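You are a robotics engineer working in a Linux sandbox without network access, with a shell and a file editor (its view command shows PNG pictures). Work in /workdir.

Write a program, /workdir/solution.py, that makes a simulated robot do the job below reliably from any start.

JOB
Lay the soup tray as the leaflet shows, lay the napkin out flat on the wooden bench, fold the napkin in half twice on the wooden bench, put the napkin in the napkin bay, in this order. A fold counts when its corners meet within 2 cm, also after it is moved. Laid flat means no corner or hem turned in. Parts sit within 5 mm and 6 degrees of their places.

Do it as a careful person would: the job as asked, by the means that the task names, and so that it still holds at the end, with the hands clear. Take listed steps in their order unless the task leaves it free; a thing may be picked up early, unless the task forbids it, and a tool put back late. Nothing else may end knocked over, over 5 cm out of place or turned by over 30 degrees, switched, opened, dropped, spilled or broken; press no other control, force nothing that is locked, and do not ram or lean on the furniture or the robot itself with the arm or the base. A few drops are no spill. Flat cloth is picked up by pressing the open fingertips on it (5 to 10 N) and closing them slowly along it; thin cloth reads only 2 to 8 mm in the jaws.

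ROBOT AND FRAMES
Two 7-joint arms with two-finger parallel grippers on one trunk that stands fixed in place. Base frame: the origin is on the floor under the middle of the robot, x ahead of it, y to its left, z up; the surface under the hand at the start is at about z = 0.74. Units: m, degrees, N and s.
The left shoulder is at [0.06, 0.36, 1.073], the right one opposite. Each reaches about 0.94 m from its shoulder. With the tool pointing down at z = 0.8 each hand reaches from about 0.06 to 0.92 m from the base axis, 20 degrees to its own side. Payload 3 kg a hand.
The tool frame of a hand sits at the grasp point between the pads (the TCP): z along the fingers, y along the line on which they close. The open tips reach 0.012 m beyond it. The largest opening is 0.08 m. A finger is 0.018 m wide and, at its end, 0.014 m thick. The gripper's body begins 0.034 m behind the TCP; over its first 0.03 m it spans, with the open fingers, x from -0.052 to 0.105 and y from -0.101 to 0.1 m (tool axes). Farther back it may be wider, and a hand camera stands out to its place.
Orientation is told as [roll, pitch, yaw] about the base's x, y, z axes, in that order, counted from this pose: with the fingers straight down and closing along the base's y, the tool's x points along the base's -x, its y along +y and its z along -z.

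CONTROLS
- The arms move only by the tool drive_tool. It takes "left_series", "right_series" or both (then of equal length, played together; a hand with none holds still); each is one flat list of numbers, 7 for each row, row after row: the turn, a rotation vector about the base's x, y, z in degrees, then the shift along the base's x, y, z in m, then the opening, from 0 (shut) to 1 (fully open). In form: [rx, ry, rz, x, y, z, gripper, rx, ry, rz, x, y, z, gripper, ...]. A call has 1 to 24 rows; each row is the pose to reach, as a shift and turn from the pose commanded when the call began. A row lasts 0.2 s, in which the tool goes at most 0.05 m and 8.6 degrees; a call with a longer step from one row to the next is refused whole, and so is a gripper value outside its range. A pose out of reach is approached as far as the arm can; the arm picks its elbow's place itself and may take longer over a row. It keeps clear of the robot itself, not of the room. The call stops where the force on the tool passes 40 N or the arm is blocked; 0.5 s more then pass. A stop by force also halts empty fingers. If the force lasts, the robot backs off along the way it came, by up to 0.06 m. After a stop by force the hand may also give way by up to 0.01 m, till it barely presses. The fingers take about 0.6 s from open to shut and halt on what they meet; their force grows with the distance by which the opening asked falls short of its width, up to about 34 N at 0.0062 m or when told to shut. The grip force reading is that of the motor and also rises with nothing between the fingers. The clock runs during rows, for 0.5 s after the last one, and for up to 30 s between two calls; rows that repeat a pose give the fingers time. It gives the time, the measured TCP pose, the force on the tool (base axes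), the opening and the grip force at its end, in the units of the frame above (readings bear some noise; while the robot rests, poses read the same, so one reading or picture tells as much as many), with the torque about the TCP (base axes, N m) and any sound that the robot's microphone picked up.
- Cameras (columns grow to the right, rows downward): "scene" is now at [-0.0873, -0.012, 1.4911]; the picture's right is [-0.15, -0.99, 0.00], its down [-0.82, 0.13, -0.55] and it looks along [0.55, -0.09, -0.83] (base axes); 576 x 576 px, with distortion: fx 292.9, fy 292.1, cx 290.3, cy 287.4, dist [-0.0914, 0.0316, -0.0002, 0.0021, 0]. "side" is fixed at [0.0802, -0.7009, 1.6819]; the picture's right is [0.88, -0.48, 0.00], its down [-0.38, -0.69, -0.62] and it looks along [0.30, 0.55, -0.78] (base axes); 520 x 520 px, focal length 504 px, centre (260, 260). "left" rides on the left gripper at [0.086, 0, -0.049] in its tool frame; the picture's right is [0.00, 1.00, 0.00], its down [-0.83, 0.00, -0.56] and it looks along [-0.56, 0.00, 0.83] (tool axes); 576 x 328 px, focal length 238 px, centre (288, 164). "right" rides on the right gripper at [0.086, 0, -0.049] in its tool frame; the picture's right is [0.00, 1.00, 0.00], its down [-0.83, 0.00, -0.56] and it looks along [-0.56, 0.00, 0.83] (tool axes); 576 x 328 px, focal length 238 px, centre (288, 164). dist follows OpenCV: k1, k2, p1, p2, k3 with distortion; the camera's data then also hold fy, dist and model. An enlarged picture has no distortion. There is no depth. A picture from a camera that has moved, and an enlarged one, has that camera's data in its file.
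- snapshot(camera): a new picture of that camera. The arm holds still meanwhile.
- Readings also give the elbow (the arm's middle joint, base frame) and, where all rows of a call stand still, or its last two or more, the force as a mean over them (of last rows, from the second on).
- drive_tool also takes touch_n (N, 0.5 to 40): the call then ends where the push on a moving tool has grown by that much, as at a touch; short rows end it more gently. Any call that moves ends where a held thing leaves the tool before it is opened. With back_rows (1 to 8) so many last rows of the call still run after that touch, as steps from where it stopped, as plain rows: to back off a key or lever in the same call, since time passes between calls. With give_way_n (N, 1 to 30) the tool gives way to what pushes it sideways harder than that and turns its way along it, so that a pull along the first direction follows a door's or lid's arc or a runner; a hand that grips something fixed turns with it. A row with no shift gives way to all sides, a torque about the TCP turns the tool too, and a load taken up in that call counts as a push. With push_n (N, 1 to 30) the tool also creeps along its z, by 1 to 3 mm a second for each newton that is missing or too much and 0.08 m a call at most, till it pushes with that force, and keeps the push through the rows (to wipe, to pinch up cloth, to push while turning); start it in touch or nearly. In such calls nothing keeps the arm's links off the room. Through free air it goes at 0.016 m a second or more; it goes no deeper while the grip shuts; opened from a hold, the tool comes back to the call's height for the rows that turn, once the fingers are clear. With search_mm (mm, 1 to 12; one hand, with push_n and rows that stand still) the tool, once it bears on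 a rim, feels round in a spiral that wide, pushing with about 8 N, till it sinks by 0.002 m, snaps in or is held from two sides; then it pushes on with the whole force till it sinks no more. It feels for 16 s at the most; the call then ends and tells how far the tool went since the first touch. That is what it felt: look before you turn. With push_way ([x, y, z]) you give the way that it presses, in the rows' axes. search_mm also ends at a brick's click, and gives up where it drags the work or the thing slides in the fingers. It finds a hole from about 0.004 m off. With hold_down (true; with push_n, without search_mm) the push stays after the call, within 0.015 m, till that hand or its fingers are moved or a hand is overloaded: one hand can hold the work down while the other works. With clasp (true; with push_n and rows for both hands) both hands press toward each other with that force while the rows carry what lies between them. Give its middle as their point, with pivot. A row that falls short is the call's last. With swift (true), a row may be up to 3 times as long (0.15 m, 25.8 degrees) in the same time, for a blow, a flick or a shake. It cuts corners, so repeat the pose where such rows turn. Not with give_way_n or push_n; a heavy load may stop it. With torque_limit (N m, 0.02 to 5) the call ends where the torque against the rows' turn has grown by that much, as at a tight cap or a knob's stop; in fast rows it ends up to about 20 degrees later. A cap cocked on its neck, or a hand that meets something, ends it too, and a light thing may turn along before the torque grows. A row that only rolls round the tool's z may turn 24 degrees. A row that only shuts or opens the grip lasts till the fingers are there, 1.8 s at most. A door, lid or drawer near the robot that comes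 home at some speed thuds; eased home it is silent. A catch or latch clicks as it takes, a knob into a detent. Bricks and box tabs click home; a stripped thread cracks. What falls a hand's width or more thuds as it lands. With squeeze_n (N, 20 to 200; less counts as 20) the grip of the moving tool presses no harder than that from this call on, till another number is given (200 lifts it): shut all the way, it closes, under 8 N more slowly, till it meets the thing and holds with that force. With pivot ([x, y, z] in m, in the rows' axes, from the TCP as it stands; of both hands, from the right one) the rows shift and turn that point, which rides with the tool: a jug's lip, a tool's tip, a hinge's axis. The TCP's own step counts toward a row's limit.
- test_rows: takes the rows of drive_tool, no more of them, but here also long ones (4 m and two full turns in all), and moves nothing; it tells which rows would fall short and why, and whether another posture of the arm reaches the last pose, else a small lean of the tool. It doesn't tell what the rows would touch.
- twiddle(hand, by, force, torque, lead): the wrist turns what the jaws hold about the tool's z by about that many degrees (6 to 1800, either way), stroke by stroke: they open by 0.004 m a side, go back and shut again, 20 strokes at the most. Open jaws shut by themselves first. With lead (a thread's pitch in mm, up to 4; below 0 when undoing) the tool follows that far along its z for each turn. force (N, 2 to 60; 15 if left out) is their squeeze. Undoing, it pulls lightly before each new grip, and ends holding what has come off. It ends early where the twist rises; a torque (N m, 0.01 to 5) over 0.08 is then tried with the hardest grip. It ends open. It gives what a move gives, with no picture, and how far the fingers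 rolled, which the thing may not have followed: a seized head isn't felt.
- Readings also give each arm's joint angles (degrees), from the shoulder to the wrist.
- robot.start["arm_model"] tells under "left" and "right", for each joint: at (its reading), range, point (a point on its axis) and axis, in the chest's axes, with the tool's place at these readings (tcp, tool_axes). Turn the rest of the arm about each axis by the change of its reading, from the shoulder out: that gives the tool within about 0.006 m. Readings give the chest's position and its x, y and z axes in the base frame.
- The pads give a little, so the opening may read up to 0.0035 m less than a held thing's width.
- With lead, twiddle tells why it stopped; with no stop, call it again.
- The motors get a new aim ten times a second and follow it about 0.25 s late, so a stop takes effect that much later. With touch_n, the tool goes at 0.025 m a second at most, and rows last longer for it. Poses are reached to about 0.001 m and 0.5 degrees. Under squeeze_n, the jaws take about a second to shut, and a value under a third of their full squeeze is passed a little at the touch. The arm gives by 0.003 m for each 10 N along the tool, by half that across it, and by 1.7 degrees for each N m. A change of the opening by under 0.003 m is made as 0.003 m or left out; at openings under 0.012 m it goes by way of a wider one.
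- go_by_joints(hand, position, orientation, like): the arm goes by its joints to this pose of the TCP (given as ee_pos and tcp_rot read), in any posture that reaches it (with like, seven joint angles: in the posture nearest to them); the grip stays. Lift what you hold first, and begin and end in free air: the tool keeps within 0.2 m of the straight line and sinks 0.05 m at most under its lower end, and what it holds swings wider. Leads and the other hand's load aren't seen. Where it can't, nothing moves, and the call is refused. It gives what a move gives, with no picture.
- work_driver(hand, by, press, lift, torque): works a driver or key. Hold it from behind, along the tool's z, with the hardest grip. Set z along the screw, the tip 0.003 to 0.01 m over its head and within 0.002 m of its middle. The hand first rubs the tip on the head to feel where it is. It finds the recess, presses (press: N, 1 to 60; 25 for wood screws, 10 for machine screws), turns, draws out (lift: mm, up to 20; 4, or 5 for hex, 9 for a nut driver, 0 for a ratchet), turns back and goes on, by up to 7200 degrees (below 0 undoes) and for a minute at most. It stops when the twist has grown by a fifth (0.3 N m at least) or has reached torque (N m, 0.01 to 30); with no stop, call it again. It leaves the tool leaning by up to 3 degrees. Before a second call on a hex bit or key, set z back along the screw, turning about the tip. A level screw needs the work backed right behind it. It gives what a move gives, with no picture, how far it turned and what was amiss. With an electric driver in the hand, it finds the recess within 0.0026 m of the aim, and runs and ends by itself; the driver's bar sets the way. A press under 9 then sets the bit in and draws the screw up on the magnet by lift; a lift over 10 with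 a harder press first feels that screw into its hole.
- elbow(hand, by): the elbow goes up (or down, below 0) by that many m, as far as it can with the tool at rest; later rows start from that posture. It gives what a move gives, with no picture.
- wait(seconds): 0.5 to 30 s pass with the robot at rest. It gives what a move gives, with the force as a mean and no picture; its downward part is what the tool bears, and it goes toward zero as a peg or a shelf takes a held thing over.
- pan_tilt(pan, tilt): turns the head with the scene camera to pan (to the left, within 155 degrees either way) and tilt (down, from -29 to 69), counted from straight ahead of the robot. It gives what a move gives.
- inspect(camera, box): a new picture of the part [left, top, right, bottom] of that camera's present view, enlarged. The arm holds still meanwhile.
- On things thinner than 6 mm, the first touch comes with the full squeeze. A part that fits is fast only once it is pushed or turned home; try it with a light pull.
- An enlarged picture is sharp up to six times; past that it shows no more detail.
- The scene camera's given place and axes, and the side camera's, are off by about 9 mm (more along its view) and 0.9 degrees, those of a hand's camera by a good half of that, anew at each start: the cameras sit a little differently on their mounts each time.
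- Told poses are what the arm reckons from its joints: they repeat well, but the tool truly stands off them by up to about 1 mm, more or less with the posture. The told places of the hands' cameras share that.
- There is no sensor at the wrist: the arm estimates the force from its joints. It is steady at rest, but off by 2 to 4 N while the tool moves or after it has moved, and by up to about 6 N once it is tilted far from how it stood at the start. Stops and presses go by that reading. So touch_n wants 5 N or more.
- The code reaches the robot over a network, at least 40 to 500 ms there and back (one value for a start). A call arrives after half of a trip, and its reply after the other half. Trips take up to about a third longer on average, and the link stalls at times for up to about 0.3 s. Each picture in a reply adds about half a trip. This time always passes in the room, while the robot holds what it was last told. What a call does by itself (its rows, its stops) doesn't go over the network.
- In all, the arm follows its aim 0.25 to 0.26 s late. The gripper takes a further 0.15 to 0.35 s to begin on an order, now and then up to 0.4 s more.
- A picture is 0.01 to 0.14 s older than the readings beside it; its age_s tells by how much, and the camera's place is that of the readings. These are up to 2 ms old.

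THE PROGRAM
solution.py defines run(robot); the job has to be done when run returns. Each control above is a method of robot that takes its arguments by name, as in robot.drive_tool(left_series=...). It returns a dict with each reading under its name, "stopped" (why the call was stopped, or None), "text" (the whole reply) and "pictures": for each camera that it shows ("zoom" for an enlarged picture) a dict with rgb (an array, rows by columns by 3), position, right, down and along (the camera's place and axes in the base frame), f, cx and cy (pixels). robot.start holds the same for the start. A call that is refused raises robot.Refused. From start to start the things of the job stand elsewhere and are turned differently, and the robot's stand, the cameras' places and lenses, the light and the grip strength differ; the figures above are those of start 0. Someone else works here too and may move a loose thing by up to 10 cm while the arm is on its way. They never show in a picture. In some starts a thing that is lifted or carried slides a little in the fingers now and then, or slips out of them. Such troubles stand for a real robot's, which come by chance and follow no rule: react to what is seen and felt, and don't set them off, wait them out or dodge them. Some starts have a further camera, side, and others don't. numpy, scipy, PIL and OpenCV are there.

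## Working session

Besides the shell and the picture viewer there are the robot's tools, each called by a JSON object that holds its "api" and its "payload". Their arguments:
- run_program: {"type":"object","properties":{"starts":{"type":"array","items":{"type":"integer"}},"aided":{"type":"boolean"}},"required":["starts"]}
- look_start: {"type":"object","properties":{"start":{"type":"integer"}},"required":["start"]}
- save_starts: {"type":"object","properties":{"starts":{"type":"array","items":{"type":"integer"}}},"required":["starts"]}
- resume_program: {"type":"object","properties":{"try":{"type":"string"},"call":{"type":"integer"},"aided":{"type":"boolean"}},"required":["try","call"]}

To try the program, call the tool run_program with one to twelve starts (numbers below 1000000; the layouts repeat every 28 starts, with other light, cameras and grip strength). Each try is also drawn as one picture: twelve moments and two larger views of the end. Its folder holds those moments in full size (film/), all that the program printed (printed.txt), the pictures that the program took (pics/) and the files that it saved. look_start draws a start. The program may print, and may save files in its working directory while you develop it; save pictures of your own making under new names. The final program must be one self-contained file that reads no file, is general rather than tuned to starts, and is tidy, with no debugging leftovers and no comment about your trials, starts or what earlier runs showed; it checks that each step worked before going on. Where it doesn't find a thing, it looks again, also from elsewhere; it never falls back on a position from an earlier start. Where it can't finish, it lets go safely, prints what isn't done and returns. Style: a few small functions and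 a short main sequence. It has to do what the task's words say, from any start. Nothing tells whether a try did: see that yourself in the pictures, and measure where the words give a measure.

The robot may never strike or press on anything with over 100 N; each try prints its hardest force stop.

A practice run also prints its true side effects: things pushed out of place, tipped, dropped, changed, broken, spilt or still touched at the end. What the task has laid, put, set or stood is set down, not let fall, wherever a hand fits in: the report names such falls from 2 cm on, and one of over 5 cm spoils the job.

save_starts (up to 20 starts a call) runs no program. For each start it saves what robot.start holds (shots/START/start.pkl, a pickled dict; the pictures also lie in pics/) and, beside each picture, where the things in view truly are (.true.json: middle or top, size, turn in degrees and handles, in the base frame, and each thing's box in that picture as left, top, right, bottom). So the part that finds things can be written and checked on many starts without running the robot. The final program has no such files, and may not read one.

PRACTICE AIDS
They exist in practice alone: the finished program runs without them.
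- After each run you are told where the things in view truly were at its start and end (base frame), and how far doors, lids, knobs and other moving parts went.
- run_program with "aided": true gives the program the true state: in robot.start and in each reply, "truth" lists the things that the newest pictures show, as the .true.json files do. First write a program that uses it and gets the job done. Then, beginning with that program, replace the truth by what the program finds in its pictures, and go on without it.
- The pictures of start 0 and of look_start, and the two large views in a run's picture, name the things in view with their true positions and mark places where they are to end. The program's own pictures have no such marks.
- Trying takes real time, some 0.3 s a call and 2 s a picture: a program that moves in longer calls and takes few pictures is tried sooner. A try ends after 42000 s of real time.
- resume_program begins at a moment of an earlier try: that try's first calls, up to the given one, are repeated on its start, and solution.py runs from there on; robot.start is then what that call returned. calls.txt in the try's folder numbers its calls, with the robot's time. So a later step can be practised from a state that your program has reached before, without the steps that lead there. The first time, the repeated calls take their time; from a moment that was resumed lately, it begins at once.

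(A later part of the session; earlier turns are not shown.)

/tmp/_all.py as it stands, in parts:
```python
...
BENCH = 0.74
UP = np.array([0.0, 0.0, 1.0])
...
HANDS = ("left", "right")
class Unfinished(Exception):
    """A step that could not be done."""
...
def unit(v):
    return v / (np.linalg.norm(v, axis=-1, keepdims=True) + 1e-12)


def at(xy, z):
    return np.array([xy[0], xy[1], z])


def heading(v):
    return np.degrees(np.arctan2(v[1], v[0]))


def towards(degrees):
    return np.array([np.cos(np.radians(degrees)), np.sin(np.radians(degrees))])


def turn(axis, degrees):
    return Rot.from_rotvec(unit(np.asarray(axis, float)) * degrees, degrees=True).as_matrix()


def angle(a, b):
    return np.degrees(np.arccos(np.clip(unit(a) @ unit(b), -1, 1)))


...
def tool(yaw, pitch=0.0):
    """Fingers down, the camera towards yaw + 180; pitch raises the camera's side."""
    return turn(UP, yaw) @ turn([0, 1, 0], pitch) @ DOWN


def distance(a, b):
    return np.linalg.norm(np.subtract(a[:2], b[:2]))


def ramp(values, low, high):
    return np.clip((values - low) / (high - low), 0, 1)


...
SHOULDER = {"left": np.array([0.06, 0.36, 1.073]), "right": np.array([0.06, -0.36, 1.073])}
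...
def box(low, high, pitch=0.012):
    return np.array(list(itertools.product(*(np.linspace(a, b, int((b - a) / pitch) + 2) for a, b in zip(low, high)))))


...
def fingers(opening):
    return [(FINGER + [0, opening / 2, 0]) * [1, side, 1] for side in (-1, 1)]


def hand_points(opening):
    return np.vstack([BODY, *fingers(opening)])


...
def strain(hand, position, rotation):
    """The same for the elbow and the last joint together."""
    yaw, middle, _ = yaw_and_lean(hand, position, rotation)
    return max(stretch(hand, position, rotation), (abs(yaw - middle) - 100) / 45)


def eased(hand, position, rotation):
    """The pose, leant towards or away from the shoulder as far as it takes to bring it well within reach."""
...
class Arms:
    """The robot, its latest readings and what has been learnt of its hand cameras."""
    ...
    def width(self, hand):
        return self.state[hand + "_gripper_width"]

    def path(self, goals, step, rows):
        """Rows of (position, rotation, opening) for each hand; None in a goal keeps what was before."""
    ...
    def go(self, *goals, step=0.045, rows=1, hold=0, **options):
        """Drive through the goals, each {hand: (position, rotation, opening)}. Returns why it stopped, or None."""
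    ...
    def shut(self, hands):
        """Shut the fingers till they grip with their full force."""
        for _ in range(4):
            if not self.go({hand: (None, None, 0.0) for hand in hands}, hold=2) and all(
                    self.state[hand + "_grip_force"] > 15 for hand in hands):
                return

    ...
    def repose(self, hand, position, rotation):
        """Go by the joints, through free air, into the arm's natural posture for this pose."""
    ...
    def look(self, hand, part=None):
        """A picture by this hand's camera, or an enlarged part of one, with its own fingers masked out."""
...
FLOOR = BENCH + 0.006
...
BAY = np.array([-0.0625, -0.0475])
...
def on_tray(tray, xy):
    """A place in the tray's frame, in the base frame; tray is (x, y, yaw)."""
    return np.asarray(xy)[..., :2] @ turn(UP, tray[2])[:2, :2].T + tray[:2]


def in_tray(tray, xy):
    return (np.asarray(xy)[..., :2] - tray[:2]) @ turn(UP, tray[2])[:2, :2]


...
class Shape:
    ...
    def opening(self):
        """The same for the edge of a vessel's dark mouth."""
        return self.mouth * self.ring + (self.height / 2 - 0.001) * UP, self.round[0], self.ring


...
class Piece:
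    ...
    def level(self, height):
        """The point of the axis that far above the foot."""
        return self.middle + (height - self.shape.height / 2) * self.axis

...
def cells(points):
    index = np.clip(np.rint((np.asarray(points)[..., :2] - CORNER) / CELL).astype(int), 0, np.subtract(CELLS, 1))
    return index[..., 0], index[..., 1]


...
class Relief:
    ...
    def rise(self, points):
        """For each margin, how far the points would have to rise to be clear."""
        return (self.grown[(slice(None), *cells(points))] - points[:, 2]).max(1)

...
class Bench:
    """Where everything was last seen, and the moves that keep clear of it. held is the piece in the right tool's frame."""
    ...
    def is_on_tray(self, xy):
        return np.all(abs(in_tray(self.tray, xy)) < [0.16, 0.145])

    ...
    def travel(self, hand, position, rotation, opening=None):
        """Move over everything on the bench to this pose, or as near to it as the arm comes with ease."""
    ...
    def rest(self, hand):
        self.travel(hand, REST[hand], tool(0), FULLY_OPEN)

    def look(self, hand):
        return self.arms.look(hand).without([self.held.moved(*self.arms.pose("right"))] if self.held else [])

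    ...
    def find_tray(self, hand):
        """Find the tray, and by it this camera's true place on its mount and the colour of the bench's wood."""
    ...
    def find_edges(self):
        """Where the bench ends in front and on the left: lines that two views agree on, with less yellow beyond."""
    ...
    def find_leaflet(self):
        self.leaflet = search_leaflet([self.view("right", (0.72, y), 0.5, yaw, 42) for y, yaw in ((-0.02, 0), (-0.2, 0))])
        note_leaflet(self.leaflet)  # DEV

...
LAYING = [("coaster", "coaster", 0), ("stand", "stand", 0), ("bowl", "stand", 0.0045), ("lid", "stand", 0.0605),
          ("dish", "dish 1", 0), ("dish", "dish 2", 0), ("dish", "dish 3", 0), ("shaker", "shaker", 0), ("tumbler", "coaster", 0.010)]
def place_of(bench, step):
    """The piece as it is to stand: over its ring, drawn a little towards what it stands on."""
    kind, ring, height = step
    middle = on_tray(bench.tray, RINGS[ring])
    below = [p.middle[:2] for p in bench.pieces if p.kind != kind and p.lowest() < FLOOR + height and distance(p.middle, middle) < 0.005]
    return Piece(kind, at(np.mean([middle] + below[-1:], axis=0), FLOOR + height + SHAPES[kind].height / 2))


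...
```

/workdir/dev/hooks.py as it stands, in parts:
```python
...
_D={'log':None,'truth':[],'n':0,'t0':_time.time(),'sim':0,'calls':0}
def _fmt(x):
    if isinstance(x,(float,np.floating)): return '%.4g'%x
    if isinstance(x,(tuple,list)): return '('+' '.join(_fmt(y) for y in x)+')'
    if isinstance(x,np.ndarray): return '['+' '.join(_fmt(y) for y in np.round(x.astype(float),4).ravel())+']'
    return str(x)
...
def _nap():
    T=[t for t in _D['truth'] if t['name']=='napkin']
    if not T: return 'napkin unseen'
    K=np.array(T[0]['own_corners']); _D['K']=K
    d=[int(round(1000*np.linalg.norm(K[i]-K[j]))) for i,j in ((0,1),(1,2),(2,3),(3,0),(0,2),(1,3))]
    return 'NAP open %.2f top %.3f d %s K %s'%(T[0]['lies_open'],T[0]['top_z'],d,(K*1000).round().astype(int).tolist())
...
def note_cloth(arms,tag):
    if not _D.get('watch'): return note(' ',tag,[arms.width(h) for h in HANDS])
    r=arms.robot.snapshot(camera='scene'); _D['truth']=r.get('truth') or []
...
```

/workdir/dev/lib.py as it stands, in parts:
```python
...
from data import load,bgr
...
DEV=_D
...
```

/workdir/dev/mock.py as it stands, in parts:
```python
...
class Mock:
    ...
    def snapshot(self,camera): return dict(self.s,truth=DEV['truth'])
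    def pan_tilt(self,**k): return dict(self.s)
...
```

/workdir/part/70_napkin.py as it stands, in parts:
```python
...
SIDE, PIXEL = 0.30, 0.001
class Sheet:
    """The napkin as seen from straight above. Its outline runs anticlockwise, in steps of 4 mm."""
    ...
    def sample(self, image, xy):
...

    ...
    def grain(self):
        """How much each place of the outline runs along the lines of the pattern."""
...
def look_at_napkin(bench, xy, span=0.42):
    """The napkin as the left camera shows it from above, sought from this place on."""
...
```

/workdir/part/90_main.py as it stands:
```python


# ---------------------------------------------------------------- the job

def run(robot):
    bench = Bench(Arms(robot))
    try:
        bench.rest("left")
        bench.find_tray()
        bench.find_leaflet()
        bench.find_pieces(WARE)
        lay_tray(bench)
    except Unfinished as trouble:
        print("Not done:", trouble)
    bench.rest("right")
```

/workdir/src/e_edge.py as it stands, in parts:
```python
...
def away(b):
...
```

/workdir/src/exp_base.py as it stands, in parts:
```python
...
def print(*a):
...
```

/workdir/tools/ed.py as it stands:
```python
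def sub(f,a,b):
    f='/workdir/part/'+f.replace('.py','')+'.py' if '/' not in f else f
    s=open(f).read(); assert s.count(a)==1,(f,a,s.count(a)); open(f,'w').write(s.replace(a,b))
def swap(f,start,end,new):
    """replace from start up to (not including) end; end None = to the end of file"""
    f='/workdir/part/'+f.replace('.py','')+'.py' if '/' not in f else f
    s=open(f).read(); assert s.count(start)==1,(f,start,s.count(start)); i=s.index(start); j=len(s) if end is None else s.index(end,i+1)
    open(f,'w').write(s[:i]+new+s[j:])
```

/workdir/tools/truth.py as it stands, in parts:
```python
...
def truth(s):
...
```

```bash
cd /workdir; mkdir -p src/old; cp part/70_napkin.py part/80_folding.py part/90_main.py src/old/
python - <<'E'
import sys; sys.path.insert(0,'/workdir/tools')
from ed import sub,swap
sub('10_basics','from scipy.ndimage import gaussian_filter1d, map_coordinates, uniform_filter1d','from scipy.ndimage import gaussian_filter1d, map_coordinates, maximum_filter1d, uniform_filter1d')
sub('10_basics','''    """A step that could not be done."""
''','''    """A step that could not be done."""


def require(condition, trouble):
    if not condition:
        raise Unfinished(trouble)
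''')
sub('70_napkin','''    def corners(self, line):''','''    def tips(self):
        """The square corners of the outline that look like the napkin's own: {place in the outline: point}."""
        outline, depths, tips = self.outline, np.arange(0.006, 0.058, 0.002), {}
        lines = [np.exp(-((depths - margin) / 0.005) ** 2) for margin in np.arange(0.024, 0.043, 0.003)]
        jut = ((np.roll(outline, 8, 0) / 2 + np.roll(outline, -8, 0) / 2 - outline) * self.inward).sum(1)
        for k in np.flatnonzero((jut > 0.012) & (jut == maximum_filter1d(jut, 11, mode="wrap"))):
            ahead, behind = (outline[(k + way * np.array([3, 7, 12])) % len(outline)] for way in (1, -1))
            a, b = unit(ahead[2] - ahead[0]), unit(behind[2] - behind[0])
            if 55 < angle(a, b) < 125:
                point = ahead[1] + a * np.linalg.solve(np.c_[a, -b], behind[1] - ahead[1])[0]
                white = self.sample(self.white * self.mask, point + depths[:, None, None] * a + depths[:, None] * b)
                if max(np.corrcoef(white.ravel(), np.maximum.outer(p, q).ravel())[0, 1] for p in lines for q in lines) > 0.62:
                    tips[k] = point
        return tips

    def corner_near(self, xy, ways):
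        """The corner about here between the edges that face these two ways, or None."""
        axes = towards(np.array(ways)).T
        near = (self.outline - xy) @ axes.T
        near = near[abs(near).max(1) < 0.08]
        tip = near[near.sum(1).argmax()] if len(near) else np.zeros(2)
        edges = [near[(abs(near[:, 1 - k] - tip[1 - k] + 0.024) < 0.016) & (near[:, k] > tip[k] - 0.018), k] for k in (0, 1)]
        return xy + [np.median(edge) for edge in edges] @ axes if min(map(len, edges)) > 3 and abs(tip).max() < 0.05 else None

    def corners(self, line):''')
E
cat > part/80_holding.py <<'E'


# ---------------------------------------------------------------- handling the napkin

# The fingers gather a pleat that is PLEAT wide, FOOT from the hem and INSET from the corner.
PLEAT, FOOT, INSET = 0.036, 0.020, 0.011
STANDBY = (np.array([0.38, -0.18, 1.03]), tool(60))
KNOB = dict(tilt=20, push=12)  # DEV


def fingertips(xy, z, rotation, way=0, tilt=0):
    """The pose with the fingertips z above this place of the bench and the hand leant by tilt towards way."""
    rotation = turn(at(towards(way + 90), 0), tilt) @ rotation
    return at(xy, BENCH + z) - 0.012 * rotation[:, 2], rotation


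class Hold:
    """Both hands at a hem, half a span from its middle. line runs from right to left hand, way out over the hem."""

    def __init__(self, middle, line, side, half):
        self.middle, self.line, self.side, self.half, self.way = np.asarray(middle), line, side, half, line + 90 * side
        self.ends = dict(zip(HANDS, middle + half * np.outer([1, -1], towards(line))))

    @classmethod
    def between(cls, a, b, inset=0.0):
        """The hold on the hem from a to b that has the cloth on its left."""
        line = (heading(b - a) + 22) % 180 - 22
        return cls((a + b) / 2, line, -np.sign(towards(line) @ (b - a)), distance(a, b) / 2 - inset)

    def to(self, middle, line):
        return Hold(middle, line, self.side, self.half)

    def corners(self):
        return dict(zip(HANDS, self.middle + (self.half + INSET) * np.outer([1, -1], towards(self.line))))

    def poses(self, out=0.0, z=0.0, tilt=0, opening=0.0):
        """The inner fingers behind the pleat, or so far out from there. The hands lean apart for room and reach."""
        poses = {}
        for hand, outward in zip(HANDS, (self.line, self.line + 180)):
            xy = self.ends[hand] + (out + opening / 2 - PLEAT - FOOT) * towards(self.way)
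            lean = max(15 * ramp(self.half, 0.11, 0.06), 20 * ramp(distance(xy, SHOULDER[hand]), 0.765, 0.83))
            pose = fingertips(xy - 0.009 * min(lean / 10, 1) * towards(outward), z + 0.009 * np.sin(np.radians(lean)),
                              tool(outward + 180, -lean), self.way, tilt)
            poses[hand] = eased(hand, *pose) if z > 0.05 else pose
        return poses

    def __str__(self):  # DEV
        return _fmt((self.middle, float(self.line), int(self.side), self.half))  # DEV


def effort(relief, poses):
    """The cost of pressing in these poses: by room, by reach, and by how cramped it is near the left shoulder."""
    cost = 0
    for hand, (position, rotation) in poses.items():
        strained, near = strain(hand, position, rotation), distance(position - 0.207 * rotation[:, 2], SHOULDER["left"])
        cost += relief.crowding(hand_points(PLEAT) @ rotation.T + position) + 1.5 * strained ** 2 + 40 * max(strained - 0.9, 0)
        cost += 50 * max(0.43 - near, 0) if hand == "left" else 150 * max(0.34 - near, 0)
    return cost


def hold_effort(relief, hold):
    slant = max(15 - hold.line, hold.line - 115, 0)
    return effort(relief, hold.poses(z=0.008, opening=PLEAT)) + (slant / 9) ** 2


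def is_free(bench, relief, points, margin):
    """Whether all these places are on the bare bench."""
    on_bench = (points[:, 0] > bench.front + margin) & (points[:, 1] < bench.left - margin)
    return on_bench.all() and relief.grown[(-1, *cells(points))].max() < BENCH + 0.005


def survey(bench):
    """The places where the napkin can be spread: for each, {way: (cost, hold)} for the hems that face these ways."""
    relief, squares = bench.relief(), []
    points = box((-0.155, -0.155, 0), (0.155, 0.155, 0), 0.03)
    for x, y, slope in itertools.product(np.arange(0.18, 0.4, 0.025), np.arange(0.18, 0.46, 0.025), range(0, 90, 10)):
        middle = np.array([bench.front + x, bench.left - y])
        if is_free(bench, relief, on_tray([*middle, slope], points), 0.015):
            holds = {way: Hold.between(*(middle + SIDE / 2 ** 0.5 * towards(way + a) for a in (-45, 45)), INSET)
                     for way in range(slope, 360, 90)}
            squares.append({way: (hold_effort(relief, hold), hold) for way, hold in holds.items()})
    require(squares, "there is no room on the bench for the napkin")
    return squares


def holding(arms):
    return [hand for hand in HANDS if 0.0006 < arms.width(hand) < 0.012 and arms.opening[hand] == 0]


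def hover(bench, poses, opening):
    """Bring the hands to these poses from above, one after the other and each in its natural posture."""
    arms, middle = bench.arms, np.mean([position for position, _ in poses.values()], axis=0)
    for hand, (position, rotation) in poses.items():
        above = eased(hand, at(position + 0.05 * unit(position - middle), BENCH + 0.17), rotation)
        bench.travel(hand, *above, opening)
        arms.repose(hand, *above)
    lower = {hand: (at(position, max(position[2], BENCH + 0.06)), rotation) for hand, (position, rotation) in poses.items()}
    require(not arms.go(lower, poses, hold=1), "the hands cannot get to the napkin")


def press(arms, hands, push=6):
    """Set the fingertips down from just above the cloth."""
    arms.go({hand: () for hand in hands}, rows=5, push_n=6)
    if push > 6:
        arms.go({hand: () for hand in hands}, rows=4, push_n=push)


def work_fingers(arms, hands, opening, outward, push=6):
    """Open or close the fingers slowly while they press; with outward, only the finger on that side moves."""
    goal = {hand: (arms.pose(hand)[0] + at((opening - arms.opening[hand]) / 2 * outward, 0), None, opening) for hand in hands}
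    arms.go(goal, rows=10, hold=2 * (opening > 0.012), push_n=push)


def pinch(arms, hands, outward):
    """Press the open fingertips on the cloth, close them slowly along it and grip what they have gathered."""
    press(arms, hands)
    work_fingers(arms, hands, 0.008, outward)
    arms.go({hand: (arms.pose(hand)[0] + 0.001 * UP, None, 0.0) for hand in hands}, hold=2)
    if any(arms.state[hand + "_grip_force"] < 15 for hand in hands):
        arms.go({hand: (arms.pose(hand)[0] + 0.002 * UP,) for hand in hands}, hold=3)
    note_cloth(arms, "pinched")  # DEV
    require(holding(arms) == list(hands), "the fingers missed the napkin")


def withdraw(bench):
    """Set down any cloth that is still held, open the fingers, and take the hands up and the right one away."""
    arms, relief, held = bench.arms, bench.relief(), holding(bench.arms)
    if held:
        poses = {hand: arms.pose(hand) for hand in held}
        drop = -max(relief.rise(hand_points(PLEAT) @ r.T + p)[1] for p, r in poses.values()) - 0.006
        arms.go({hand: (position - max(drop, 0) * UP,) for hand, (position, _) in poses.items()}, step=0.03)
        arms.go({hand: (None, None, 0.03) for hand in held}, rows=3)
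    low = {hand: arms.pose(hand) for hand in HANDS if arms.pose(hand)[0][2] < BENCH + 0.08}
    if low:
        arms.go({hand: (at(position, BENCH + 0.09) - 0.02 * rotation[:, 2],) for hand, (position, rotation) in low.items()}, rows=3)
    if arms.pose("right")[0][1] > STANDBY[0][1] + 0.02:
        bench.travel("right", *STANDBY)


def aim_at_corners(bench, hold):
    """The hold on the two corners that the hands' cameras show about at those of this one."""
    corners = [Sheet(bench.look(hand), xy, BENCH + 0.001).corner_near(xy, (hold.way, heading(xy - hold.middle)))
               for hand, xy in hold.corners().items()]
    note_corners(hold, corners)  # DEV
    require(all(corner is not None for corner in corners), "the napkin's corners are not where they should be")
    return Hold((corners[0] + corners[1]) / 2, heading(corners[0] - corners[1]), hold.side, distance(*corners) / 2 - INSET)


def take(bench, hold, at_corners=False):
    """Pinch up a pleat behind the hem with both hands. Returns the hold as it was taken."""
    hover(bench, hold.poses(z=0.045, opening=PLEAT), PLEAT)
    if at_corners:
        hold = aim_at_corners(bench, hold)
    require(not bench.arms.go(hold.poses(z=0.012, opening=PLEAT), hold=1), "the hands cannot get to the napkin")
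    pinch(bench.arms, HANDS, towards(hold.way))
    return hold


def carry(arms, hold, end, out):
    """Lift the napkin till it hangs free, and bring it so far out from where the hold is to end."""
    height, start, goal = SIDE - PLEAT - FOOT + 0.035, hold.middle - 0.08 * towards(hold.way), end.middle + out * towards(end.way)
    shares = np.linspace(0, 1, int(abs(end.line - hold.line) / 15) + 2)
    holds = [hold.to(start + s * (goal - start), hold.line + s * (end.line - hold.line)) for s in shares]
    stopped = arms.go(hold.poses(z=0.04), *(step.poses(z=height) for step in holds), step=0.04, hold=3)
    note_cloth(arms, "hang")  # DEV
    require(not stopped and holding(arms) == list(HANDS), "the napkin could not be carried")


def set_down(arms, end):
    """Set the held hem down with its foot outwards, and draw the pleat flat again with the outer fingers."""
    tilt = -KNOB["tilt"]
    stopped = arms.go(end.poses(-0.008, 0.032, tilt), end.poses(0, 0.022, tilt), end.poses(0, 0.011, tilt), end.poses(0, 0.007), step=0.02, hold=1)
    note_snap(arms, "low")  # DEV
    require(not stopped and holding(arms) == list(HANDS), "the napkin could not be set down")
    press(arms, HANDS, KNOB["push"])
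    note_snap(arms, "down")  # DEV
    work_fingers(arms, HANDS, PLEAT + 0.004, towards(end.way), KNOB["push"])
    note_snap(arms, "opened", end)  # DEV
E
cat > part/82_spreading.py <<'E'


# ---------------------------------------------------------------- spreading the napkin

def sides_of(corners):
    return np.linalg.norm(np.roll(corners, -1, 0) - corners, axis=1)


def is_flat(sheet):
    """Whether the whole napkin shows, with all four corners out."""
    if sheet.share < 0.9:
        return False
    corners = sheet.corners(90)
    gaps = np.linalg.norm(corners[:, None] - sheet.outline, axis=2).min(1)
    note("flat?", sheet.share, sides_of(corners), gaps, sheet.hems().mean())  # DEV
    return sheet.share > 0.95 and sides_of(corners).min() > 0.96 * SIDE and gaps.max() < 0.011


def choose_hold(bench, sheet, failed, last):
    """The best hold on one hem: wide, at corners, and rather not on the hem that was held last.

    Returns it and the ways, counted from its line, that the corners in it face; or None.
    """
    relief, tips, points, count = bench.relief(), sheet.tips(), sheet.outline.copy(), len(sheet.outline)
    for k, point in tips.items():
        points[k] = point
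    first, steps = (index.ravel() for index in np.mgrid[0:count, 36:min(count // 2, 82) + 1])
    final, is_tip = (first + steps) % count, np.isin(np.arange(count), list(tips))
    a, b = points[first], points[final]
    chords, along = np.linalg.norm(b - a, axis=1), unit(b - a)
    inward = along[:, ::-1] * [-1, 1]
    sums = np.cumsum(np.tile(np.maximum(sheet.hems(), 0.65 * sheet.grain()), 2))
    score = ramp((sums[first + steps - 5] - sums[first + 5]) / (steps - 10), 0.35, 0.9)
    score *= (0.004 * steps < 1.04 * chords) & (chords < 1.03 * SIDE)
    for end, index, way in ((a, first, 1), (b, final, -1)):
        score *= (unit(points[(index + 6 * way) % count] - end) * way * along).sum(1) > 0.93
        for depth in (0.012, PLEAT + FOOT + 0.008):
            score *= sheet.sample(sheet.mask, end + 0.008 * way * along + depth * inward) > 0
    score *= chords + 0.07 * is_tip[first] + 0.07 * is_tip[final]
    if last is not None:
        score *= np.where(inward @ towards(last.way) < -0.8, 0.55, 1)
    for hold in failed:
        score *= (np.linalg.norm((a + b) / 2 - hold.middle, axis=1) > 0.025) | (abs(chords / 2 - INSET - hold.half) > 0.02)
    best, seen = (0.035, None), set()
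    for k in np.argsort(-score)[:np.count_nonzero(score)]:
        if score[k] > best[0] and (key := (first[k] // 3, final[k] // 3)) not in seen:
            seen.add(key)
            hold = Hold.between(a[k], b[k], INSET)
            if is_free(bench, relief, np.array([a[k], b[k]]), 0.005) and (value := score[k] * (1 - hold_effort(relief, hold) / 16)) > best[0]:
                best = value, (hold, [90 + 90 * side * hold.side for side, index in ((-1, first[k]), (1, final[k])) if is_tip[index]])
    note("choice", best[0], best[1] and (str(best[1][0]), best[1][1], hold_effort(relief, best[1][0])), len(tips))  # DEV
    return best[1]


def plan_lay(squares, hold, corners):
    """Where this hold is to end, so that the hem wanted next is within reach: that at a held corner, if only one is held."""
    def cost(option):
        hems, way = option
        line, whole = way - 90 * int(hold.side), hold.half > 0.12
        beside = min(hems[(line + int(a)) % 360][0] for a in corners or (0, 180))
        return hems[way][0] + (0.3 * min(hems[(way + 180) % 360][0], 12) + 0.1 * min(beside, 12) if whole else beside)

    hems, way = min(((hems, way) for hems in squares for way in hems if hems[way][1].side == hold.side), key=cost)
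    end = hems[way][1]
    note("lay", str(end), cost((hems, way)), [(w, c) for w, (c, _) in hems.items()])  # DEV
    aside = (end.half - hold.half) * towards(end.line + corners[0]) if len(corners) == 1 else 0
    return hold.to(end.middle + aside, end.line)


def lay_by_two(bench, hold, end):
    """Lift the napkin by its hem and draw it out on the bench."""
    arms, length = bench.arms, SIDE - PLEAT - FOOT
    take(bench, hold)
    carry(arms, hold, end, -length - 0.035)
    arms.go(*(end.poses(-0.015 - 1.08 * (z - 0.02), z) for z in np.linspace(length, 0.05, 4)), step=0.04)
    set_down(arms, end)


def choose_pinch(bench, sheet, failed):
    """The left hand's pose for a pinch at a corner of the cloth, or else at its edge."""
    def cost(option):
        xy, extra, pose = option
        return effort(relief, {"left": pose}) + extra - 10 * distance(xy, sheet.middle) + 8 * sum(distance(xy, p) < 0.02 for p in failed)

    relief, tips, options = bench.relief(), sheet.tips(), []
    for k in [*tips, *range(0, len(sheet.outline), 6)]:
        xy = sheet.outline[k] + 0.028 * sheet.inward[k]
        if sheet.sample(sheet.mask, xy + 0.012 * towards(np.arange(0, 360, 60)).T).all() and xy[0] > bench.front + 0.03 and xy[1] < bench.left - 0.03:
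            z, bearing = 0.016 + 0.008 * bench.is_on_tray(xy), heading(xy - SHOULDER["left"][:2])
            options += [(xy, 4 * (k not in tips) + abs(lean) / 20, fingertips(xy, z, tool(bearing + yaw, lean)))
                        for yaw, lean in ((0, 0), (-60, 0), (-120, 0), (60, 0), (0, -12), (0, -20), (-170, 20), (-170, 30))]
    require(options, "the napkin lies where it cannot be picked up")
    note("by one", min(map(cost, options)), min(options, key=cost)[:2])  # DEV
    return min(options, key=cost)[2]


def lay_by_one(bench, pose, middle):
    """Lift the napkin with the left hand and draw it out aslant over this middle."""
    arms, way, length = bench.arms, 50, 0.39
    end = middle + 0.18 * towards(way)
    hover(bench, {"left": pose}, 0.04)
    pinch(arms, ["left"], np.zeros(2))
    lift = [(pose[0] + 0.1 * UP, pose[1]), (at(pose[0][:2] + 0.3 * (middle - pose[0][:2]), BENCH + length + 0.05), pose[1])]
    slope = [fingertips(end - z * towards(way), z, tool(way - 90)) for z in (length + 0.02, 0.3, 0.2, 0.1, 0.008)]
    stopped = arms.go(*({"left": eased("left", *step)} for step in lift + slope[:1]), step=0.04, hold=2)
    require(not stopped and not arms.go(*({"left": eased("left", *step)} for step in slope[1:]), step=0.04), "the napkin could not be carried")
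    press(arms, ["left"])
    work_fingers(arms, ["left"], 0.04, np.zeros(2))


def spread(bench, squares, near):
    """Lay the napkin out again and again, each time by a longer stretch of hem, till it lies flat."""
    best = min(squares, key=lambda hems: sum(min(cost, 10) for cost, _ in hems.values()))
    middle, holds, pinches, last, most, stalled = np.mean([hold.middle for _, hold in best.values()], axis=0), [], [], None, 0, 0
    for _ in range(20):
        sheet = look_at_napkin(bench, near)
        if is_flat(sheet):
            return sheet
        require(_D["sim"] < _D.get("limit", 1e9), "out of practice time")  # DEV
        most, stalled = (sheet.share, 0) if sheet.share > most + 0.05 else (most, stalled + 1)
        choice = choose_hold(bench, sheet, holds[-3:], last) if stalled < 5 else None
        try:
            if choice:
                holds.append(choice[0])
                end = plan_lay(squares, *choice)
                lay_by_two(bench, choice[0], end)
                holds, pinches, last = [], [], end
            else:
                pose = choose_pinch(bench, sheet, pinches)
                pinches.append(pose[0])
                lay_by_one(bench, pose, middle)
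                holds, pinches, last, most = [], [], None, 0
            near = middle
        except Unfinished as trouble:
            note("TROUBLE", trouble)  # DEV
            near = sheet.middle
        withdraw(bench)
    raise Unfinished("the napkin could not be laid flat")
E
cat > part/85_folding.py <<'E'


# ---------------------------------------------------------------- folding the napkin

# A folded napkin is taken by its faces where it juts out over the bench's left edge, ASIDE from its corners.
JUT, ASIDE = 0.027, 0.062


def fold_once(bench, squares, sheet):
    """Lift the flat napkin by two corners, lay half of it down, and bring them back onto the other two.

    Returns the strip and the way that its open edge faces.
    """
    arms, relief, corners, reach = bench.arms, bench.relief(), sheet.corners(90), PLEAT + FOOT
    hold = min((Hold.between(corners[k - 1], corners[k], INSET) for k in range(4)), key=lambda hold: hold_effort(relief, hold) + hold.side)
    ends = [(cost + abs(end.line - 90) / 6, end) for hems in squares for cost, end in hems.values() if end.side == hold.side]
    end = min(ends, key=lambda option: option[0] + 20 * abs(option[1].poses()["left"][0][0] - 0.52))[1]
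    note("fold 1", str(hold), hold_effort(relief, hold), str(end), hold_effort(relief, end))  # DEV
    hold = take(bench, hold, at_corners=True)
    end = hold.to(end.middle, end.line)
    carry(arms, hold, end, reach + 0.07)
    arms.go(end.poses(reach + 0.01, SIDE - reach - 0.017), end.poses(reach - 0.175, SIDE - reach - 0.162), step=0.03)
    arms.go(end.poses(reach - 0.15, 0.11), end.poses(-0.04, 0.06), step=0.03, hold=2)
    note_cloth(arms, "half")  # DEV
    lower = aim_at_corners(bench, end)
    end = hold.to(lower.middle + 0.006 * towards(lower.way), lower.line)
    set_down(arms, end)
    withdraw(bench)
    strip = look_at_napkin(bench, end.middle - SIDE / 4 * towards(end.way), 0.33)
    corners = strip.corners(end.way + 90)
    note("strip", sides_of(corners), (corners[:2] - lower.middle) @ towards(lower.way), strip.share)  # DEV
    note_fold(1)  # DEV
    require(np.all(abs(sides_of(corners) - [SIDE, SIDE / 2, SIDE, SIDE / 2]) < 0.017), "the first fold is not even")
    return strip, end.way


def slide(bench, start, end, spin):
    """Press the open left fingertips on the napkin and draw it along, turning it by spin."""
    arms = bench.arms
    hover(bench, {"left": fingertips(start, 0.014, tool(-spin / 2))}, 0.05)
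    press(arms, ["left"])
    z = arms.pose("left")[0][2]
    arms.go({"left": (at(end, z), tool(spin / 2))}, rows=int(max(distance(start, end) / 0.012, abs(spin) / 4)) + 1, hold=2, push_n=6)
    withdraw(bench)


def bring_to_edge(bench, sheet, way):
    """Slide the napkin till its side that faces way juts out. Returns its corners, those of that side first and as if level."""
    corners = sheet.corners(way + 90)
    lengths = sides_of(corners)[[3, 1], None]
    for _ in range(4):
        along = unit((corners[:2] - corners[:1:-1]).sum(0))
        corners[:2] = corners[:1:-1] + lengths * along
        front, spin = corners[:2].mean(0), (270 - heading(along)) % 360 - 180
        note("edge", front[1] - bench.left, spin, corners)  # DEV
        if abs(front[1] - bench.left - JUT) < 0.007 and abs(spin) < 7:
            return corners
        start = front - 0.07 * along
        end = np.array([np.clip(start[0], 0.5, 0.6), bench.left + JUT - 0.07])
        slide(bench, start, end, spin)
        corners = look_at_napkin(bench, end + [0, 0.07 - lengths.mean() / 2], 0.2 + lengths.mean() / 2.3).corners(180)
    raise Unfinished("the napkin could not be brought to the bench's edge")


def take_by_faces(bench, corners, side):
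    """Grip the drooping side from below and above, near its far (side 1) or near corner. Returns where the fingertips are."""
    arms, along = bench.arms, unit((corners[:2] - corners[:1:-1]).sum(0))
    way, xy = heading(along), corners[int(side < 0)] + side * ASIDE * unit(corners[1] - corners[0])
    xy += along * (bench.left + 0.005 - xy[1]) / along[1]

    def jaws(out, z, opening):
        return {"left": (*fingertips(xy + (out - opening / 4) * along, z + 0.433 * opening, tool(way - 90), way, 60), opening)}

    bench.travel("left", *jaws(0.08, 0.07, 0.07)["left"])
    require(not arms.go(jaws(0.06, -0.034, 0.07), jaws(0, -0.034, 0.07), step=0.03, hold=1), "the hand cannot get to the bench's edge")
    arms.go(jaws(0, -0.002, 0.04), jaws(0, 0, 0.008), rows=4)
    arms.shut(["left"])
    note_snap(arms, "face", None, ["left"])  # DEV
    require(holding(arms) == ["left"], "the fingers missed the napkin")
    return xy


def fold_again(bench, strip, side):
    """Take the strip's left end by its faces and turn it over onto its right end."""
    arms, corners = bench.arms, bring_to_edge(bench, strip, 90)
    start, back = take_by_faces(bench, corners, side), unit((corners[:1:-1] - corners[:2]).sum(0))
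    way, radius = heading(back), (corners.mean(0) - start) @ back

    def over(run, z, tilt, opening=0.0):
        return {"left": (*fingertips(start + run * back, z, tool(way + 90), way, tilt), opening)}

    arc = [(0.08, 0.02, -56), (0.5, 0.56 * radius, -30), (1, radius - 0.012, 0), (1.5, 0.62 * radius, 22), (1.86, 0.035, 22), (2, 0.012, 22)]
    stopped = arms.go(*(over(run * radius, z, tilt) for run, z, tilt in arc), step=0.02, hold=1)
    note_snap(arms, "turned", None, ["left"])  # DEV
    require(not stopped and holding(arms) == ["left"], "the napkin could not be turned over")
    arms.go(over(2 * radius + 0.004, 0.014, 22, 0.016), rows=3, hold=2)
    note_cloth(arms, "open")  # DEV
    arms.go(over(2 * radius + 0.045, 0.014, 22, 0.016), step=0.012)
    withdraw(bench)
    quarter = look_at_napkin(bench, corners.mean(0) + SIDE / 4 * back, 0.26)
    note("quarter", sides_of(quarter.corners(90)), quarter.share)  # DEV
    note_fold(2)  # DEV
    require(np.all(abs(sides_of(quarter.corners(90)) - SIDE / 2) < 0.017), "the second fold is not even")
    return quarter


def plan_bay(bench, hang, aside):
    """The poses that lay the napkin into the bay and let go of it; it hangs so far below the fingers, so far to one side."""
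    def poses(way, yaw, tilt):
        end = on_tray(bench.tray, BAY) + (hang - SIDE / 4 - 0.008) * towards(way) + aside * towards(yaw)
        steps = [(-hang + 0.005, 0.27), (-hang + 0.005, hang + 0.02), (-hang + 0.012, hang - 0.005), (-hang / 2 + 0.01, hang / 2 + 0.005),
                 (-0.01, 0.03), (0, 0.016), (0.014, 0.018)]
        return [fingertips(end + run * towards(way), z + FLOOR - BENCH, tool(yaw), way, tilt) for run, z in steps]

    def cost(option):
        way = poses(*option)
        strained = max(strain("left", *pose) for pose in way[1:])
        crowding = max(relief.crowding(hand_points(0.016) @ rotation.T + position) for position, rotation in way[2:])
        return crowding + 1.5 * strained ** 2 + 40 * max(strained - 0.9, 0) + abs(option[2] - 22) / 20

    relief = bench.relief()
    options = [(way, way + a, tilt) for way in bench.tray[2] + np.arange(0, 360, 90) for a in (-90, 90) for tilt in (22, 12, 0, -12, -22)]
    note("bay", min(options, key=cost), min(map(cost, options)))  # DEV
    return poses(*min(options, key=cost))


def put_in_bay(bench, quarter, side):
    """Take the folded napkin by its faces next to its corners, and lay it into the bay."""
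    arms, corners = bench.arms, bring_to_edge(bench, quarter, 90 - 90 * side)
    start = take_by_faces(bench, corners, side)
    way = heading((corners[:2] - corners[:1:-1]).sum(0))
    poses = plan_bay(bench, (start - corners[2:].mean(0)) @ towards(way), (start - corners.mean(0)) @ towards(way - 90))
    lift = [fingertips(start - back * towards(way), z, tool(way - 90), way, tilt) for back, z, tilt in ((0.005, 0.03, 50), (0.08, 0.12, 15), (0.12, 0.27, 0))]
    arms.go(*({"left": pose} for pose in lift), step=0.025)
    bench.travel("left", *eased("left", *poses[0]))
    stopped = arms.go({"left": poses[1]}, step=0.035, hold=3) or arms.go(*({"left": pose} for pose in poses[2:-1]), step=0.015, hold=1)
    note_snap(arms, "in bay", None, ["left"])  # DEV
    require(not stopped and holding(arms) == ["left"], "the napkin could not be carried")
    arms.go({"left": (None, None, 0.016)}, rows=3, hold=2)
    arms.go({"left": poses[-1]}, step=0.012)
    withdraw(bench)
    sheet = look_at_napkin(bench, on_tray(bench.tray, BAY), 0.26)
    note("laid", sides_of(sheet.corners(bench.tray[2])), abs(in_tray(bench.tray, sheet.outline) - BAY).max(0))  # DEV
    note_fold(3)  # DEV
    require(abs(in_tray(bench.tray, sheet.outline) - BAY).max() < 0.103, "the napkin is not in its bay")


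def serve_napkin(bench):
    """Spread, fold and put away the napkin; whatever does not come out well is begun anew."""
    squares, near = survey(bench), (0.8, bench.left - 0.2)
    for _ in range(6):
        sheet = spread(bench, squares, near)
        note_fold(0)  # DEV
        try:
            strip, way = fold_once(bench, squares, sheet)
            side = np.sign(towards(way)[0])
            bench.rest("right")
            return put_in_bay(bench, fold_again(bench, strip, side), side)
        except Unfinished as trouble:
            note("TROUBLE", trouble)  # DEV
            withdraw(bench)
            near = sheet.middle
    raise Unfinished("the napkin could not be folded evenly")
E
git rm --cached part/80_folding.py 2>/dev/null; rm part/80_folding.py
cat >> dev/hooks.py <<'E'
def _snap(arms,tag,cams):
    _D['k']=_D.get('k',0)+1
    for c in cams:
        r=arms.robot.snapshot(camera=c); cv2.imwrite('s%03d_%s_%s.jpg'%(_D['k'],tag.replace(' ','_'),c[0]),r['pictures'][c]['rgb'][...,::-1])
def _off(hold):
    K=_D['K']; out=[]
    for h,c in hold.corners().items():
        k=K[np.argsort(np.linalg.norm(K[:,:2]-c,axis=1))[:2]]
        out.append([(int(1000*(q[:2]-c)@towards(hold.way)),int(1000*(q[:2]-c)@towards(hold.line)),int(1000*(q[2]-BENCH))) for q in k if distance(q,c)<0.1])
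    return out
def note_snap(arms,tag,end=None,cams=HANDS):
    if _D.get('watch') and tag in _D.get('snaps',()): _snap(arms,tag,cams)
    if tag in ('low','down') and tag not in _D.get('snaps',()): return
    note_cloth(arms,tag)
    if end is not None and 'K' in _D and _D.get('watch'): note('  OFF',_off(end))
def note_corners(hold,corners):
    _nap(); K=_D.get('K')
    note('  corners',*[None if c is None else ('moved',((c-e)*1000).round(0),'err',None if K is None else ((c-K[np.linalg.norm(K[:,:2]-c,axis=1).argmin(),:2])*1000).round(0)) for c,e in zip(corners,hold.corners().values())])
def note_fold(n):
    note('STAGE',n,'t=%d'%_D['sim'],_nap())
E
cat > dev/cloth_run.py <<'E'
import re as _re
def start_no(robot):
    m=_re.search(r'start(\d+)',_os.getcwd())
    key=tuple(np.round(robot.start['left_ee_pos'],3))
    return int(m[1]) if m else _STARTS.get(key,0)
def setup(robot):
    _D['watch']=True
    bench=Bench(Arms(robot))
    robot.pan_tilt(pan=22,tilt=52)
    bench.rest("right"); bench.find_tray("left"); bench.find_edges(); bench.rest("left")
    bench.find_tray("right"); bench.find_leaflet(); bench.travel("right",*STANDBY)
    for step in LAYING: bench.pieces.append(place_of(bench,step))
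    _pickle.dump(dict(tray=bench.tray,leaflet=bench.leaflet,front=bench.front,left=bench.left,mount=bench.arms.mount,wood=bench.arms.wood),open('bench.pkl','wb'))
    return bench
def run(robot):
    global PLEAT,FOOT
    s=start_no(robot); note('start',s,_os.getcwd())
    v=_ORDER.index(s) if s in _ORDER else 0
    FOOT,PLEAT=((0.020,0.036),(0.017,0.042),(0.013,0.040))[v%3]
    KNOB.update(tilt=(20,0)[v//3%4==3])
    _D['limit']=560; _D['snaps']=('low','down','opened','face','turned','in bay')
    note('knob',KNOB,FOOT,PLEAT)
    bench=setup(robot)
    try: serve_napkin(bench); note('DONE')
    except Unfinished as trouble: note('UNFINISHED',trouble)
    except Exception:
        import traceback; note('CRASH',traceback.format_exc())
_ORDER=[0,1,3,5,6,11,12,13,15,21,23,25]
_STARTS={(0.496, 0.175, 1.02): 0, (0.518, 0.177, 1.041): 1, (0.601, 0.231, 1.052): 2, (0.539, 0.196, 1.068): 3, (0.577, 0.224, 1.039): 4, (0.5, 0.152, 0.999): 5, (0.602, 0.341, 1.073): 6, (0.406, 0.056, 1.067): 7, (0.508, 0.179, 1.046): 8, (0.632, 0.28, 1.065): 9, (0.546, 0.287, 1.076): 10, (0.437, 0.278, 1.038): 11, (0.613, 0.281, 1.048): 12, (0.541, 0.272, 1.045): 13, (0.594, 0.186, 0.999): 14, (0.601, 0.212, 1.014): 15, (0.477, 0.274, 1.029): 16, (0.605, 0.242, 1.035): 17, (0.596, 0.336, 0.978): 18, (0.629, 0.187, 1.016): 19, (0.54, 0.174, 1.031): 20, (0.581, 0.255, 1.047): 21, (0.65, 0.253, 1.061): 22, (0.619, 0.213, 0.978): 23, (0.637, 0.162, 1.003): 24, (0.577, 0.165, 1.036): 25, (0.564, 0.221, 0.999): 26, (0.492, 0.18, 1.069): 27}
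E
cat > dev/plan2.py <<'E'
exec(open('/workdir/dev/lib.py').read())
def true_bench(s):
    T={t['name']:t for t in truth(s)}
    b=Bench(None); tr,lf,be=T['soup tray'],T['tray leaflet'],T['wooden bench']
    b.tray=np.r_[tr['centre'][:2],tr['yaw']]; b.leaflet=np.r_[lf['centre'][:2]-.0965*towards(lf['yaw']+90),lf['yaw']+90]
    b.front=be['top'][0]-.40; b.left=be['top'][1]+.69
    for step in LAYING: b.pieces.append(place_of(b,step))
    return b
if __name__=='__main__':
  for s in map(int,sys.argv[1:]):
    os.environ['OFFLINE']='0'
    b=true_bench(s); t=time.time(); sq=survey(b); print('== %d front %.2f left %.2f tray'%(s,b.front,b.left),b.tray.round(2),len(sq),'%.1fs'%(time.time()-t))
    os.environ['OFFLINE']='1'
    if 'V' in os.environ:
      for side in (-1,1):
        for half,c in ((.08,[0]),(.08,[180]),(.14,[0,180])): print(side,c,end=' '); plan_lay(sq,Hold((0,0),90,side,half),c)
    else:
      os.environ['OFFLINE']='0'; out=[]
      _n=note
      def note(*a): out.append(a)
      for side in (-1,1):
        for half,c in ((.08,[0]),(.08,[180]),(.14,[0,180])): plan_lay(sq,Hold((0,0),90,side,half),c)
      print('   ',*['%s/%.1f'%(a[1].split(']')[1].split()[0],a[2]) for a in out],end=' | '); out=[]
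      for side in (-1,1):
        ends=[(cost+abs(end.line-90)/6+20*abs(end.poses()["left"][0][0]-0.52),end) for hems in sq for cost,end in hems.values() if end.side==side]
        c,e=min(ends,key=lambda o:o[0]); print(e.middle.round(2),round(e.line),'%.1f'%c,end=' ')
      for aside in (.014,-.014): plan_bay(b,.126,aside)
      print('| bay',*[(round(a[1][0]),round(a[1][1]-a[1][0]),a[1][2],round(a[2],1)) for a in out]); note=_n
E
python dev/plan2.py $(seq 0 27) 2>&1 | sed 's/np.float64//g'
```

```text
== 0 front 0.23 left 0.59 tray [  0.44  -0.11 179.  ] 260 1.2s
    10/0.7 100/0.7 30/0.7 120/3.8 100/0.9 40/1.1 | [0.58 0.29] 90 0.2 [0.46 0.34] 90 0.1 | bay (449, -90, 22, (0.3)) (359, -90, 22, (0.3))
== 1 front 0.23 left 0.49 tray [   0.44   -0.15 -178.  ] 161 0.8s
    20/0.3 110/0.3 30/0.4 100/2.1 100/1.0 30/0.4 | [0.58 0.28] 90 0.2 [0.46 0.31] 90 0.1 | bay (92, -90, 22, (0.3)) (92, 90, 22, (0.3))
== 2 front 0.28 left 0.59 tray [  0.45  -0.13 -90.  ] 73 0.4s
    -1.066e-14/3.8 90/3.8 70/1.6 0/15.1 100/5.1 70/1.3 | [0.61 0.26] 90 0.7 [0.39 0.41] 80 2.8 | bay (90, -90, 22, (0.3)) (90, -90, 22, (0.3))
== 3 front 0.28 left 0.54 tray [  0.49  -0.07 -87.  ] 73 0.4s
    10/1.6 10/0.5 80/1.8 110/19.9 100/0.5 80/1.2 | [0.61 0.28] 90 0.7 [0.46 0.34] 90 0.1 | bay (93, -90, 22, (0.3)) (93, -90, 22, (0.3))
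== 4 front 0.23 left 0.59 tray [  0.41  -0.07 -90.  ] 178 0.9s
    10/1.6 10/0.6 30/1.3 120/6.1 100/0.6 70/1.5 | [0.58 0.29] 90 0.2 [0.46 0.34] 90 0.1 | bay (90, -90, 22, (0.3)) (90, -90, 22, (0.3))
== 5 front 0.23 left 0.59 tray [  0.42  -0.1  -95.  ] 77 0.5s
    10/9.4 30/6.7 70/4.2 120/20.2 120/6.7 90/4.9 | [0.56 0.31] 90 0.3 [0.46 0.38] 90 0.4 | bay (85, -90, 22, (0.3)) (85, -90, 22, (0.3))
== 6 front 0.23 left 0.59 tray [  0.45  -0.08 -97.  ] 200 1.0s
    10/1.6 10/1.2 30/0.7 120/3.8 100/1.2 60/1.2 | [0.58 0.29] 90 0.2 [0.46 0.36] 90 0.1 | bay (83, -90, 22, (0.3)) (83, -90, 22, (0.3))
== 7 front 0.23 left 0.49 tray [  0.43  -0.23 174.  ] 154 0.7s
    10/0.3 100/0.3 30/0.4 120/4.0 120/3.8 30/0.6 | [0.58 0.28] 90 0.2 [0.46 0.31] 90 0.1 | bay (444, -90, 22, (0.3)) (444, 90, 22, (0.3))
== 8 front 0.28 left 0.54 tray [   0.48   -0.12 -167.  ] 170 0.9s
    10/0.7 10/0.5 30/0.6 120/2.7 100/0.5 30/1.0 | [0.61 0.26] 90 0.7 [0.46 0.34] 90 0.1 | bay (103, -90, 22, (0.3)) (13, -90, 22, (0.3))
== 9 front 0.23 left 0.54 tray [  0.44  -0.14 -97.  ] 160 0.8s
    10/0.3 100/0.3 30/0.6 110/3.8 100/0.7 30/1.0 | [0.58 0.28] 90 0.2 [0.46 0.34] 90 0.1 | bay (83, -90, 22, (0.3)) (83, -90, 22, (0.3))
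== 10 front 0.23 left 0.59 tray [  0.43  -0.05 -79.  ] 121 0.7s
    10/1.9 10/0.6 40/1.9 120/20.2 100/0.6 80/1.9 | [0.58 0.31] 90 0.2 [0.46 0.34] 90 0.1 | bay (101, 90, 22, (0.3)) (101, 90, 22, (0.3))
== 11 front 0.23 left 0.69 tray [  0.44   0.07 -75.  ] 74 0.4s
    -10/34.5 10/3.1 20/4.8 110/94.9 100/3.1 100/5.0 | [0.63 0.43] 80 13.5 [0.43 0.46] 90 1.7 | bay (195, 90, 22, (0.3)) (195, 90, 22, (0.7))
== 12 front 0.23 left 0.59 tray [ 0.43 -0.07  5.  ] 159 0.5s
    10/1.6 10/1.2 40/1.0 120/6.1 100/1.2 40/1.6 | [0.58 0.34] 90 0.3 [0.46 0.36] 90 0.1 | bay (185, 90, 22, (0.3)) (185, 90, 22, (0.3))
== 13 front 0.23 left 0.59 tray [ 0.46 -0.02 87.  ] 85 0.3s
    -1.066e-14/8.5 10/2.8 70/2.6 110/62.7 100/2.8 70/1.6 | [0.56 0.41] 90 1.3 [0.46 0.38] 90 0.4 | bay (267, -90, 22, (0.3)) (267, 90, 22, (0.3))
== 14 front 0.28 left 0.54 tray [  0.49  -0.16 -99.  ] 203 0.8s
    10/0.7 10/0.5 30/0.4 120/1.6 100/0.5 40/0.6 | [0.61 0.26] 90 0.7 [0.46 0.34] 90 0.1 | bay (81, -90, 22, (0.3)) (81, -90, 22, (0.3))
== 15 front 0.23 left 0.59 tray [  0.43  -0.02 180.  ] 98 0.4s
    -1.066e-14/6.9 10/0.9 80/2.7 110/35.2 100/0.9 80/1.9 | [0.58 0.31] 90 0.2 [0.46 0.34] 90 0.1 | bay (360, -90, 22, (0.3)) (450, 90, 22, (0.4))
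== 16 front 0.28 left 0.64 tray [  0.48  -0.08 -89.  ] 250 0.7s
    10/1.9 20/1.2 40/1.0 120/6.1 110/1.2 70/1.2 | [0.61 0.28] 90 0.7 [0.46 0.36] 90 0.1 | bay (91, -90, 22, (0.3)) (91, -90, 22, (0.3))
== 17 front 0.23 left 0.59 tray [  0.42  -0.02 -96.  ] 89 0.4s
    -1.066e-14/4.6 10/1.2 70/1.5 150/27.6 100/1.2 70/1.3 | [0.58 0.34] 90 0.3 [0.46 0.36] 90 0.1 | bay (84, -90, 22, (0.3)) (84, -90, 22, (0.3))
== 18 front 0.23 left 0.59 tray [   0.43   -0.03 -179.  ] 100 0.6s
    10/8.1 20/1.7 60/1.3 120/15.6 110/1.7 60/1.2 | [0.58 0.31] 90 0.2 [0.46 0.38] 90 0.4 | bay (1, -90, 22, (0.3)) (1, -90, 22, (0.3))
== 19 front 0.28 left 0.49 tray [  0.49  -0.17 -96.  ] 207 1.0s
    10/0.4 100/0.4 30/0.4 120/0.8 100/0.6 30/0.4 | [0.61 0.26] 90 0.7 [0.46 0.31] 90 0.1 | bay (84, -90, 22, (0.3)) (84, -90, 22, (0.3))
== 20 front 0.23 left 0.59 tray [  0.4  -0.1 -90. ] 216 1.1s
    10/0.7 10/0.6 30/0.7 120/3.8 100/0.6 40/1.1 | [0.58 0.29] 90 0.2 [0.46 0.34] 90 0.1 | bay (90, -90, 22, (0.3)) (90, -90, 22, (0.3))
== 21 front 0.23 left 0.59 tray [  0.45  -0.05 100.  ] 130 0.7s
    10/1.9 10/1.5 80/2.1 140/16.6 100/1.5 70/1.6 | [0.56 0.38] 90 1.0 [0.46 0.38] 90 0.4 | bay (370, -90, 22, (0.5)) (190, 90, 12, (0.8))
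== 22 front 0.28 left 0.59 tray [  0.48  -0.1  107.  ] 227 1.2s
    10/1.2 10/0.6 80/1.6 130/5.3 100/0.6 80/1.2 | [0.61 0.34] 90 1.1 [0.46 0.34] 90 0.1 | bay (197, 90, 12, (0.8)) (197, 90, 12, (0.8))
== 23 front 0.28 left 0.54 tray [  0.48  -0.16 105.  ] 252 1.3s
    10/0.3 100/0.3 30/0.6 120/1.6 100/0.5 40/0.8 | [0.61 0.28] 90 0.7 [0.46 0.34] 90 0.1 | bay (195, 90, 12, (1.5)) (195, 90, 12, (0.9))
== 24 front 0.23 left 0.49 tray [  0.44  -0.14 -82.  ] 103 0.6s
    10/0.3 100/0.3 20/0.6 100/2.6 100/1.0 80/0.9 | [0.58 0.28] 90 0.2 [0.46 0.31] 90 0.1 | bay (98, 90, 22, (0.3)) (98, 90, 22, (0.3))
== 25 front 0.28 left 0.54 tray [ 0.5  -0.09 95.  ] 95 0.7s
    10/1.6 10/1.0 80/2.3 10/13.4 100/1.0 80/1.3 | [0.61 0.34] 90 1.1 [0.46 0.34] 90 0.1 | bay (185, 90, 12, (0.9)) (185, 90, 12, (0.8))
== 26 front 0.23 left 0.59 tray [  0.42  -0.04 -83.  ] 108 0.6s
    10/3.9 10/0.6 60/1.3 150/27.6 100/0.6 80/1.2 | [0.58 0.34] 90 0.3 [0.46 0.34] 90 0.1 | bay (97, -90, 22, (0.3)) (97, 90, 22, (0.3))
== 27 front 0.23 left 0.54 tray [  0.41  -0.15 -89.  ] 232 1.3s
    10/0.3 100/0.3 30/0.4 110/2.3 100/0.7 30/0.6 | [0.58 0.28] 90 0.2 [0.46 0.34] 90 0.1 | bay (91, 90, 22, (0.3)) (91, 90, 22, (0.3))
```

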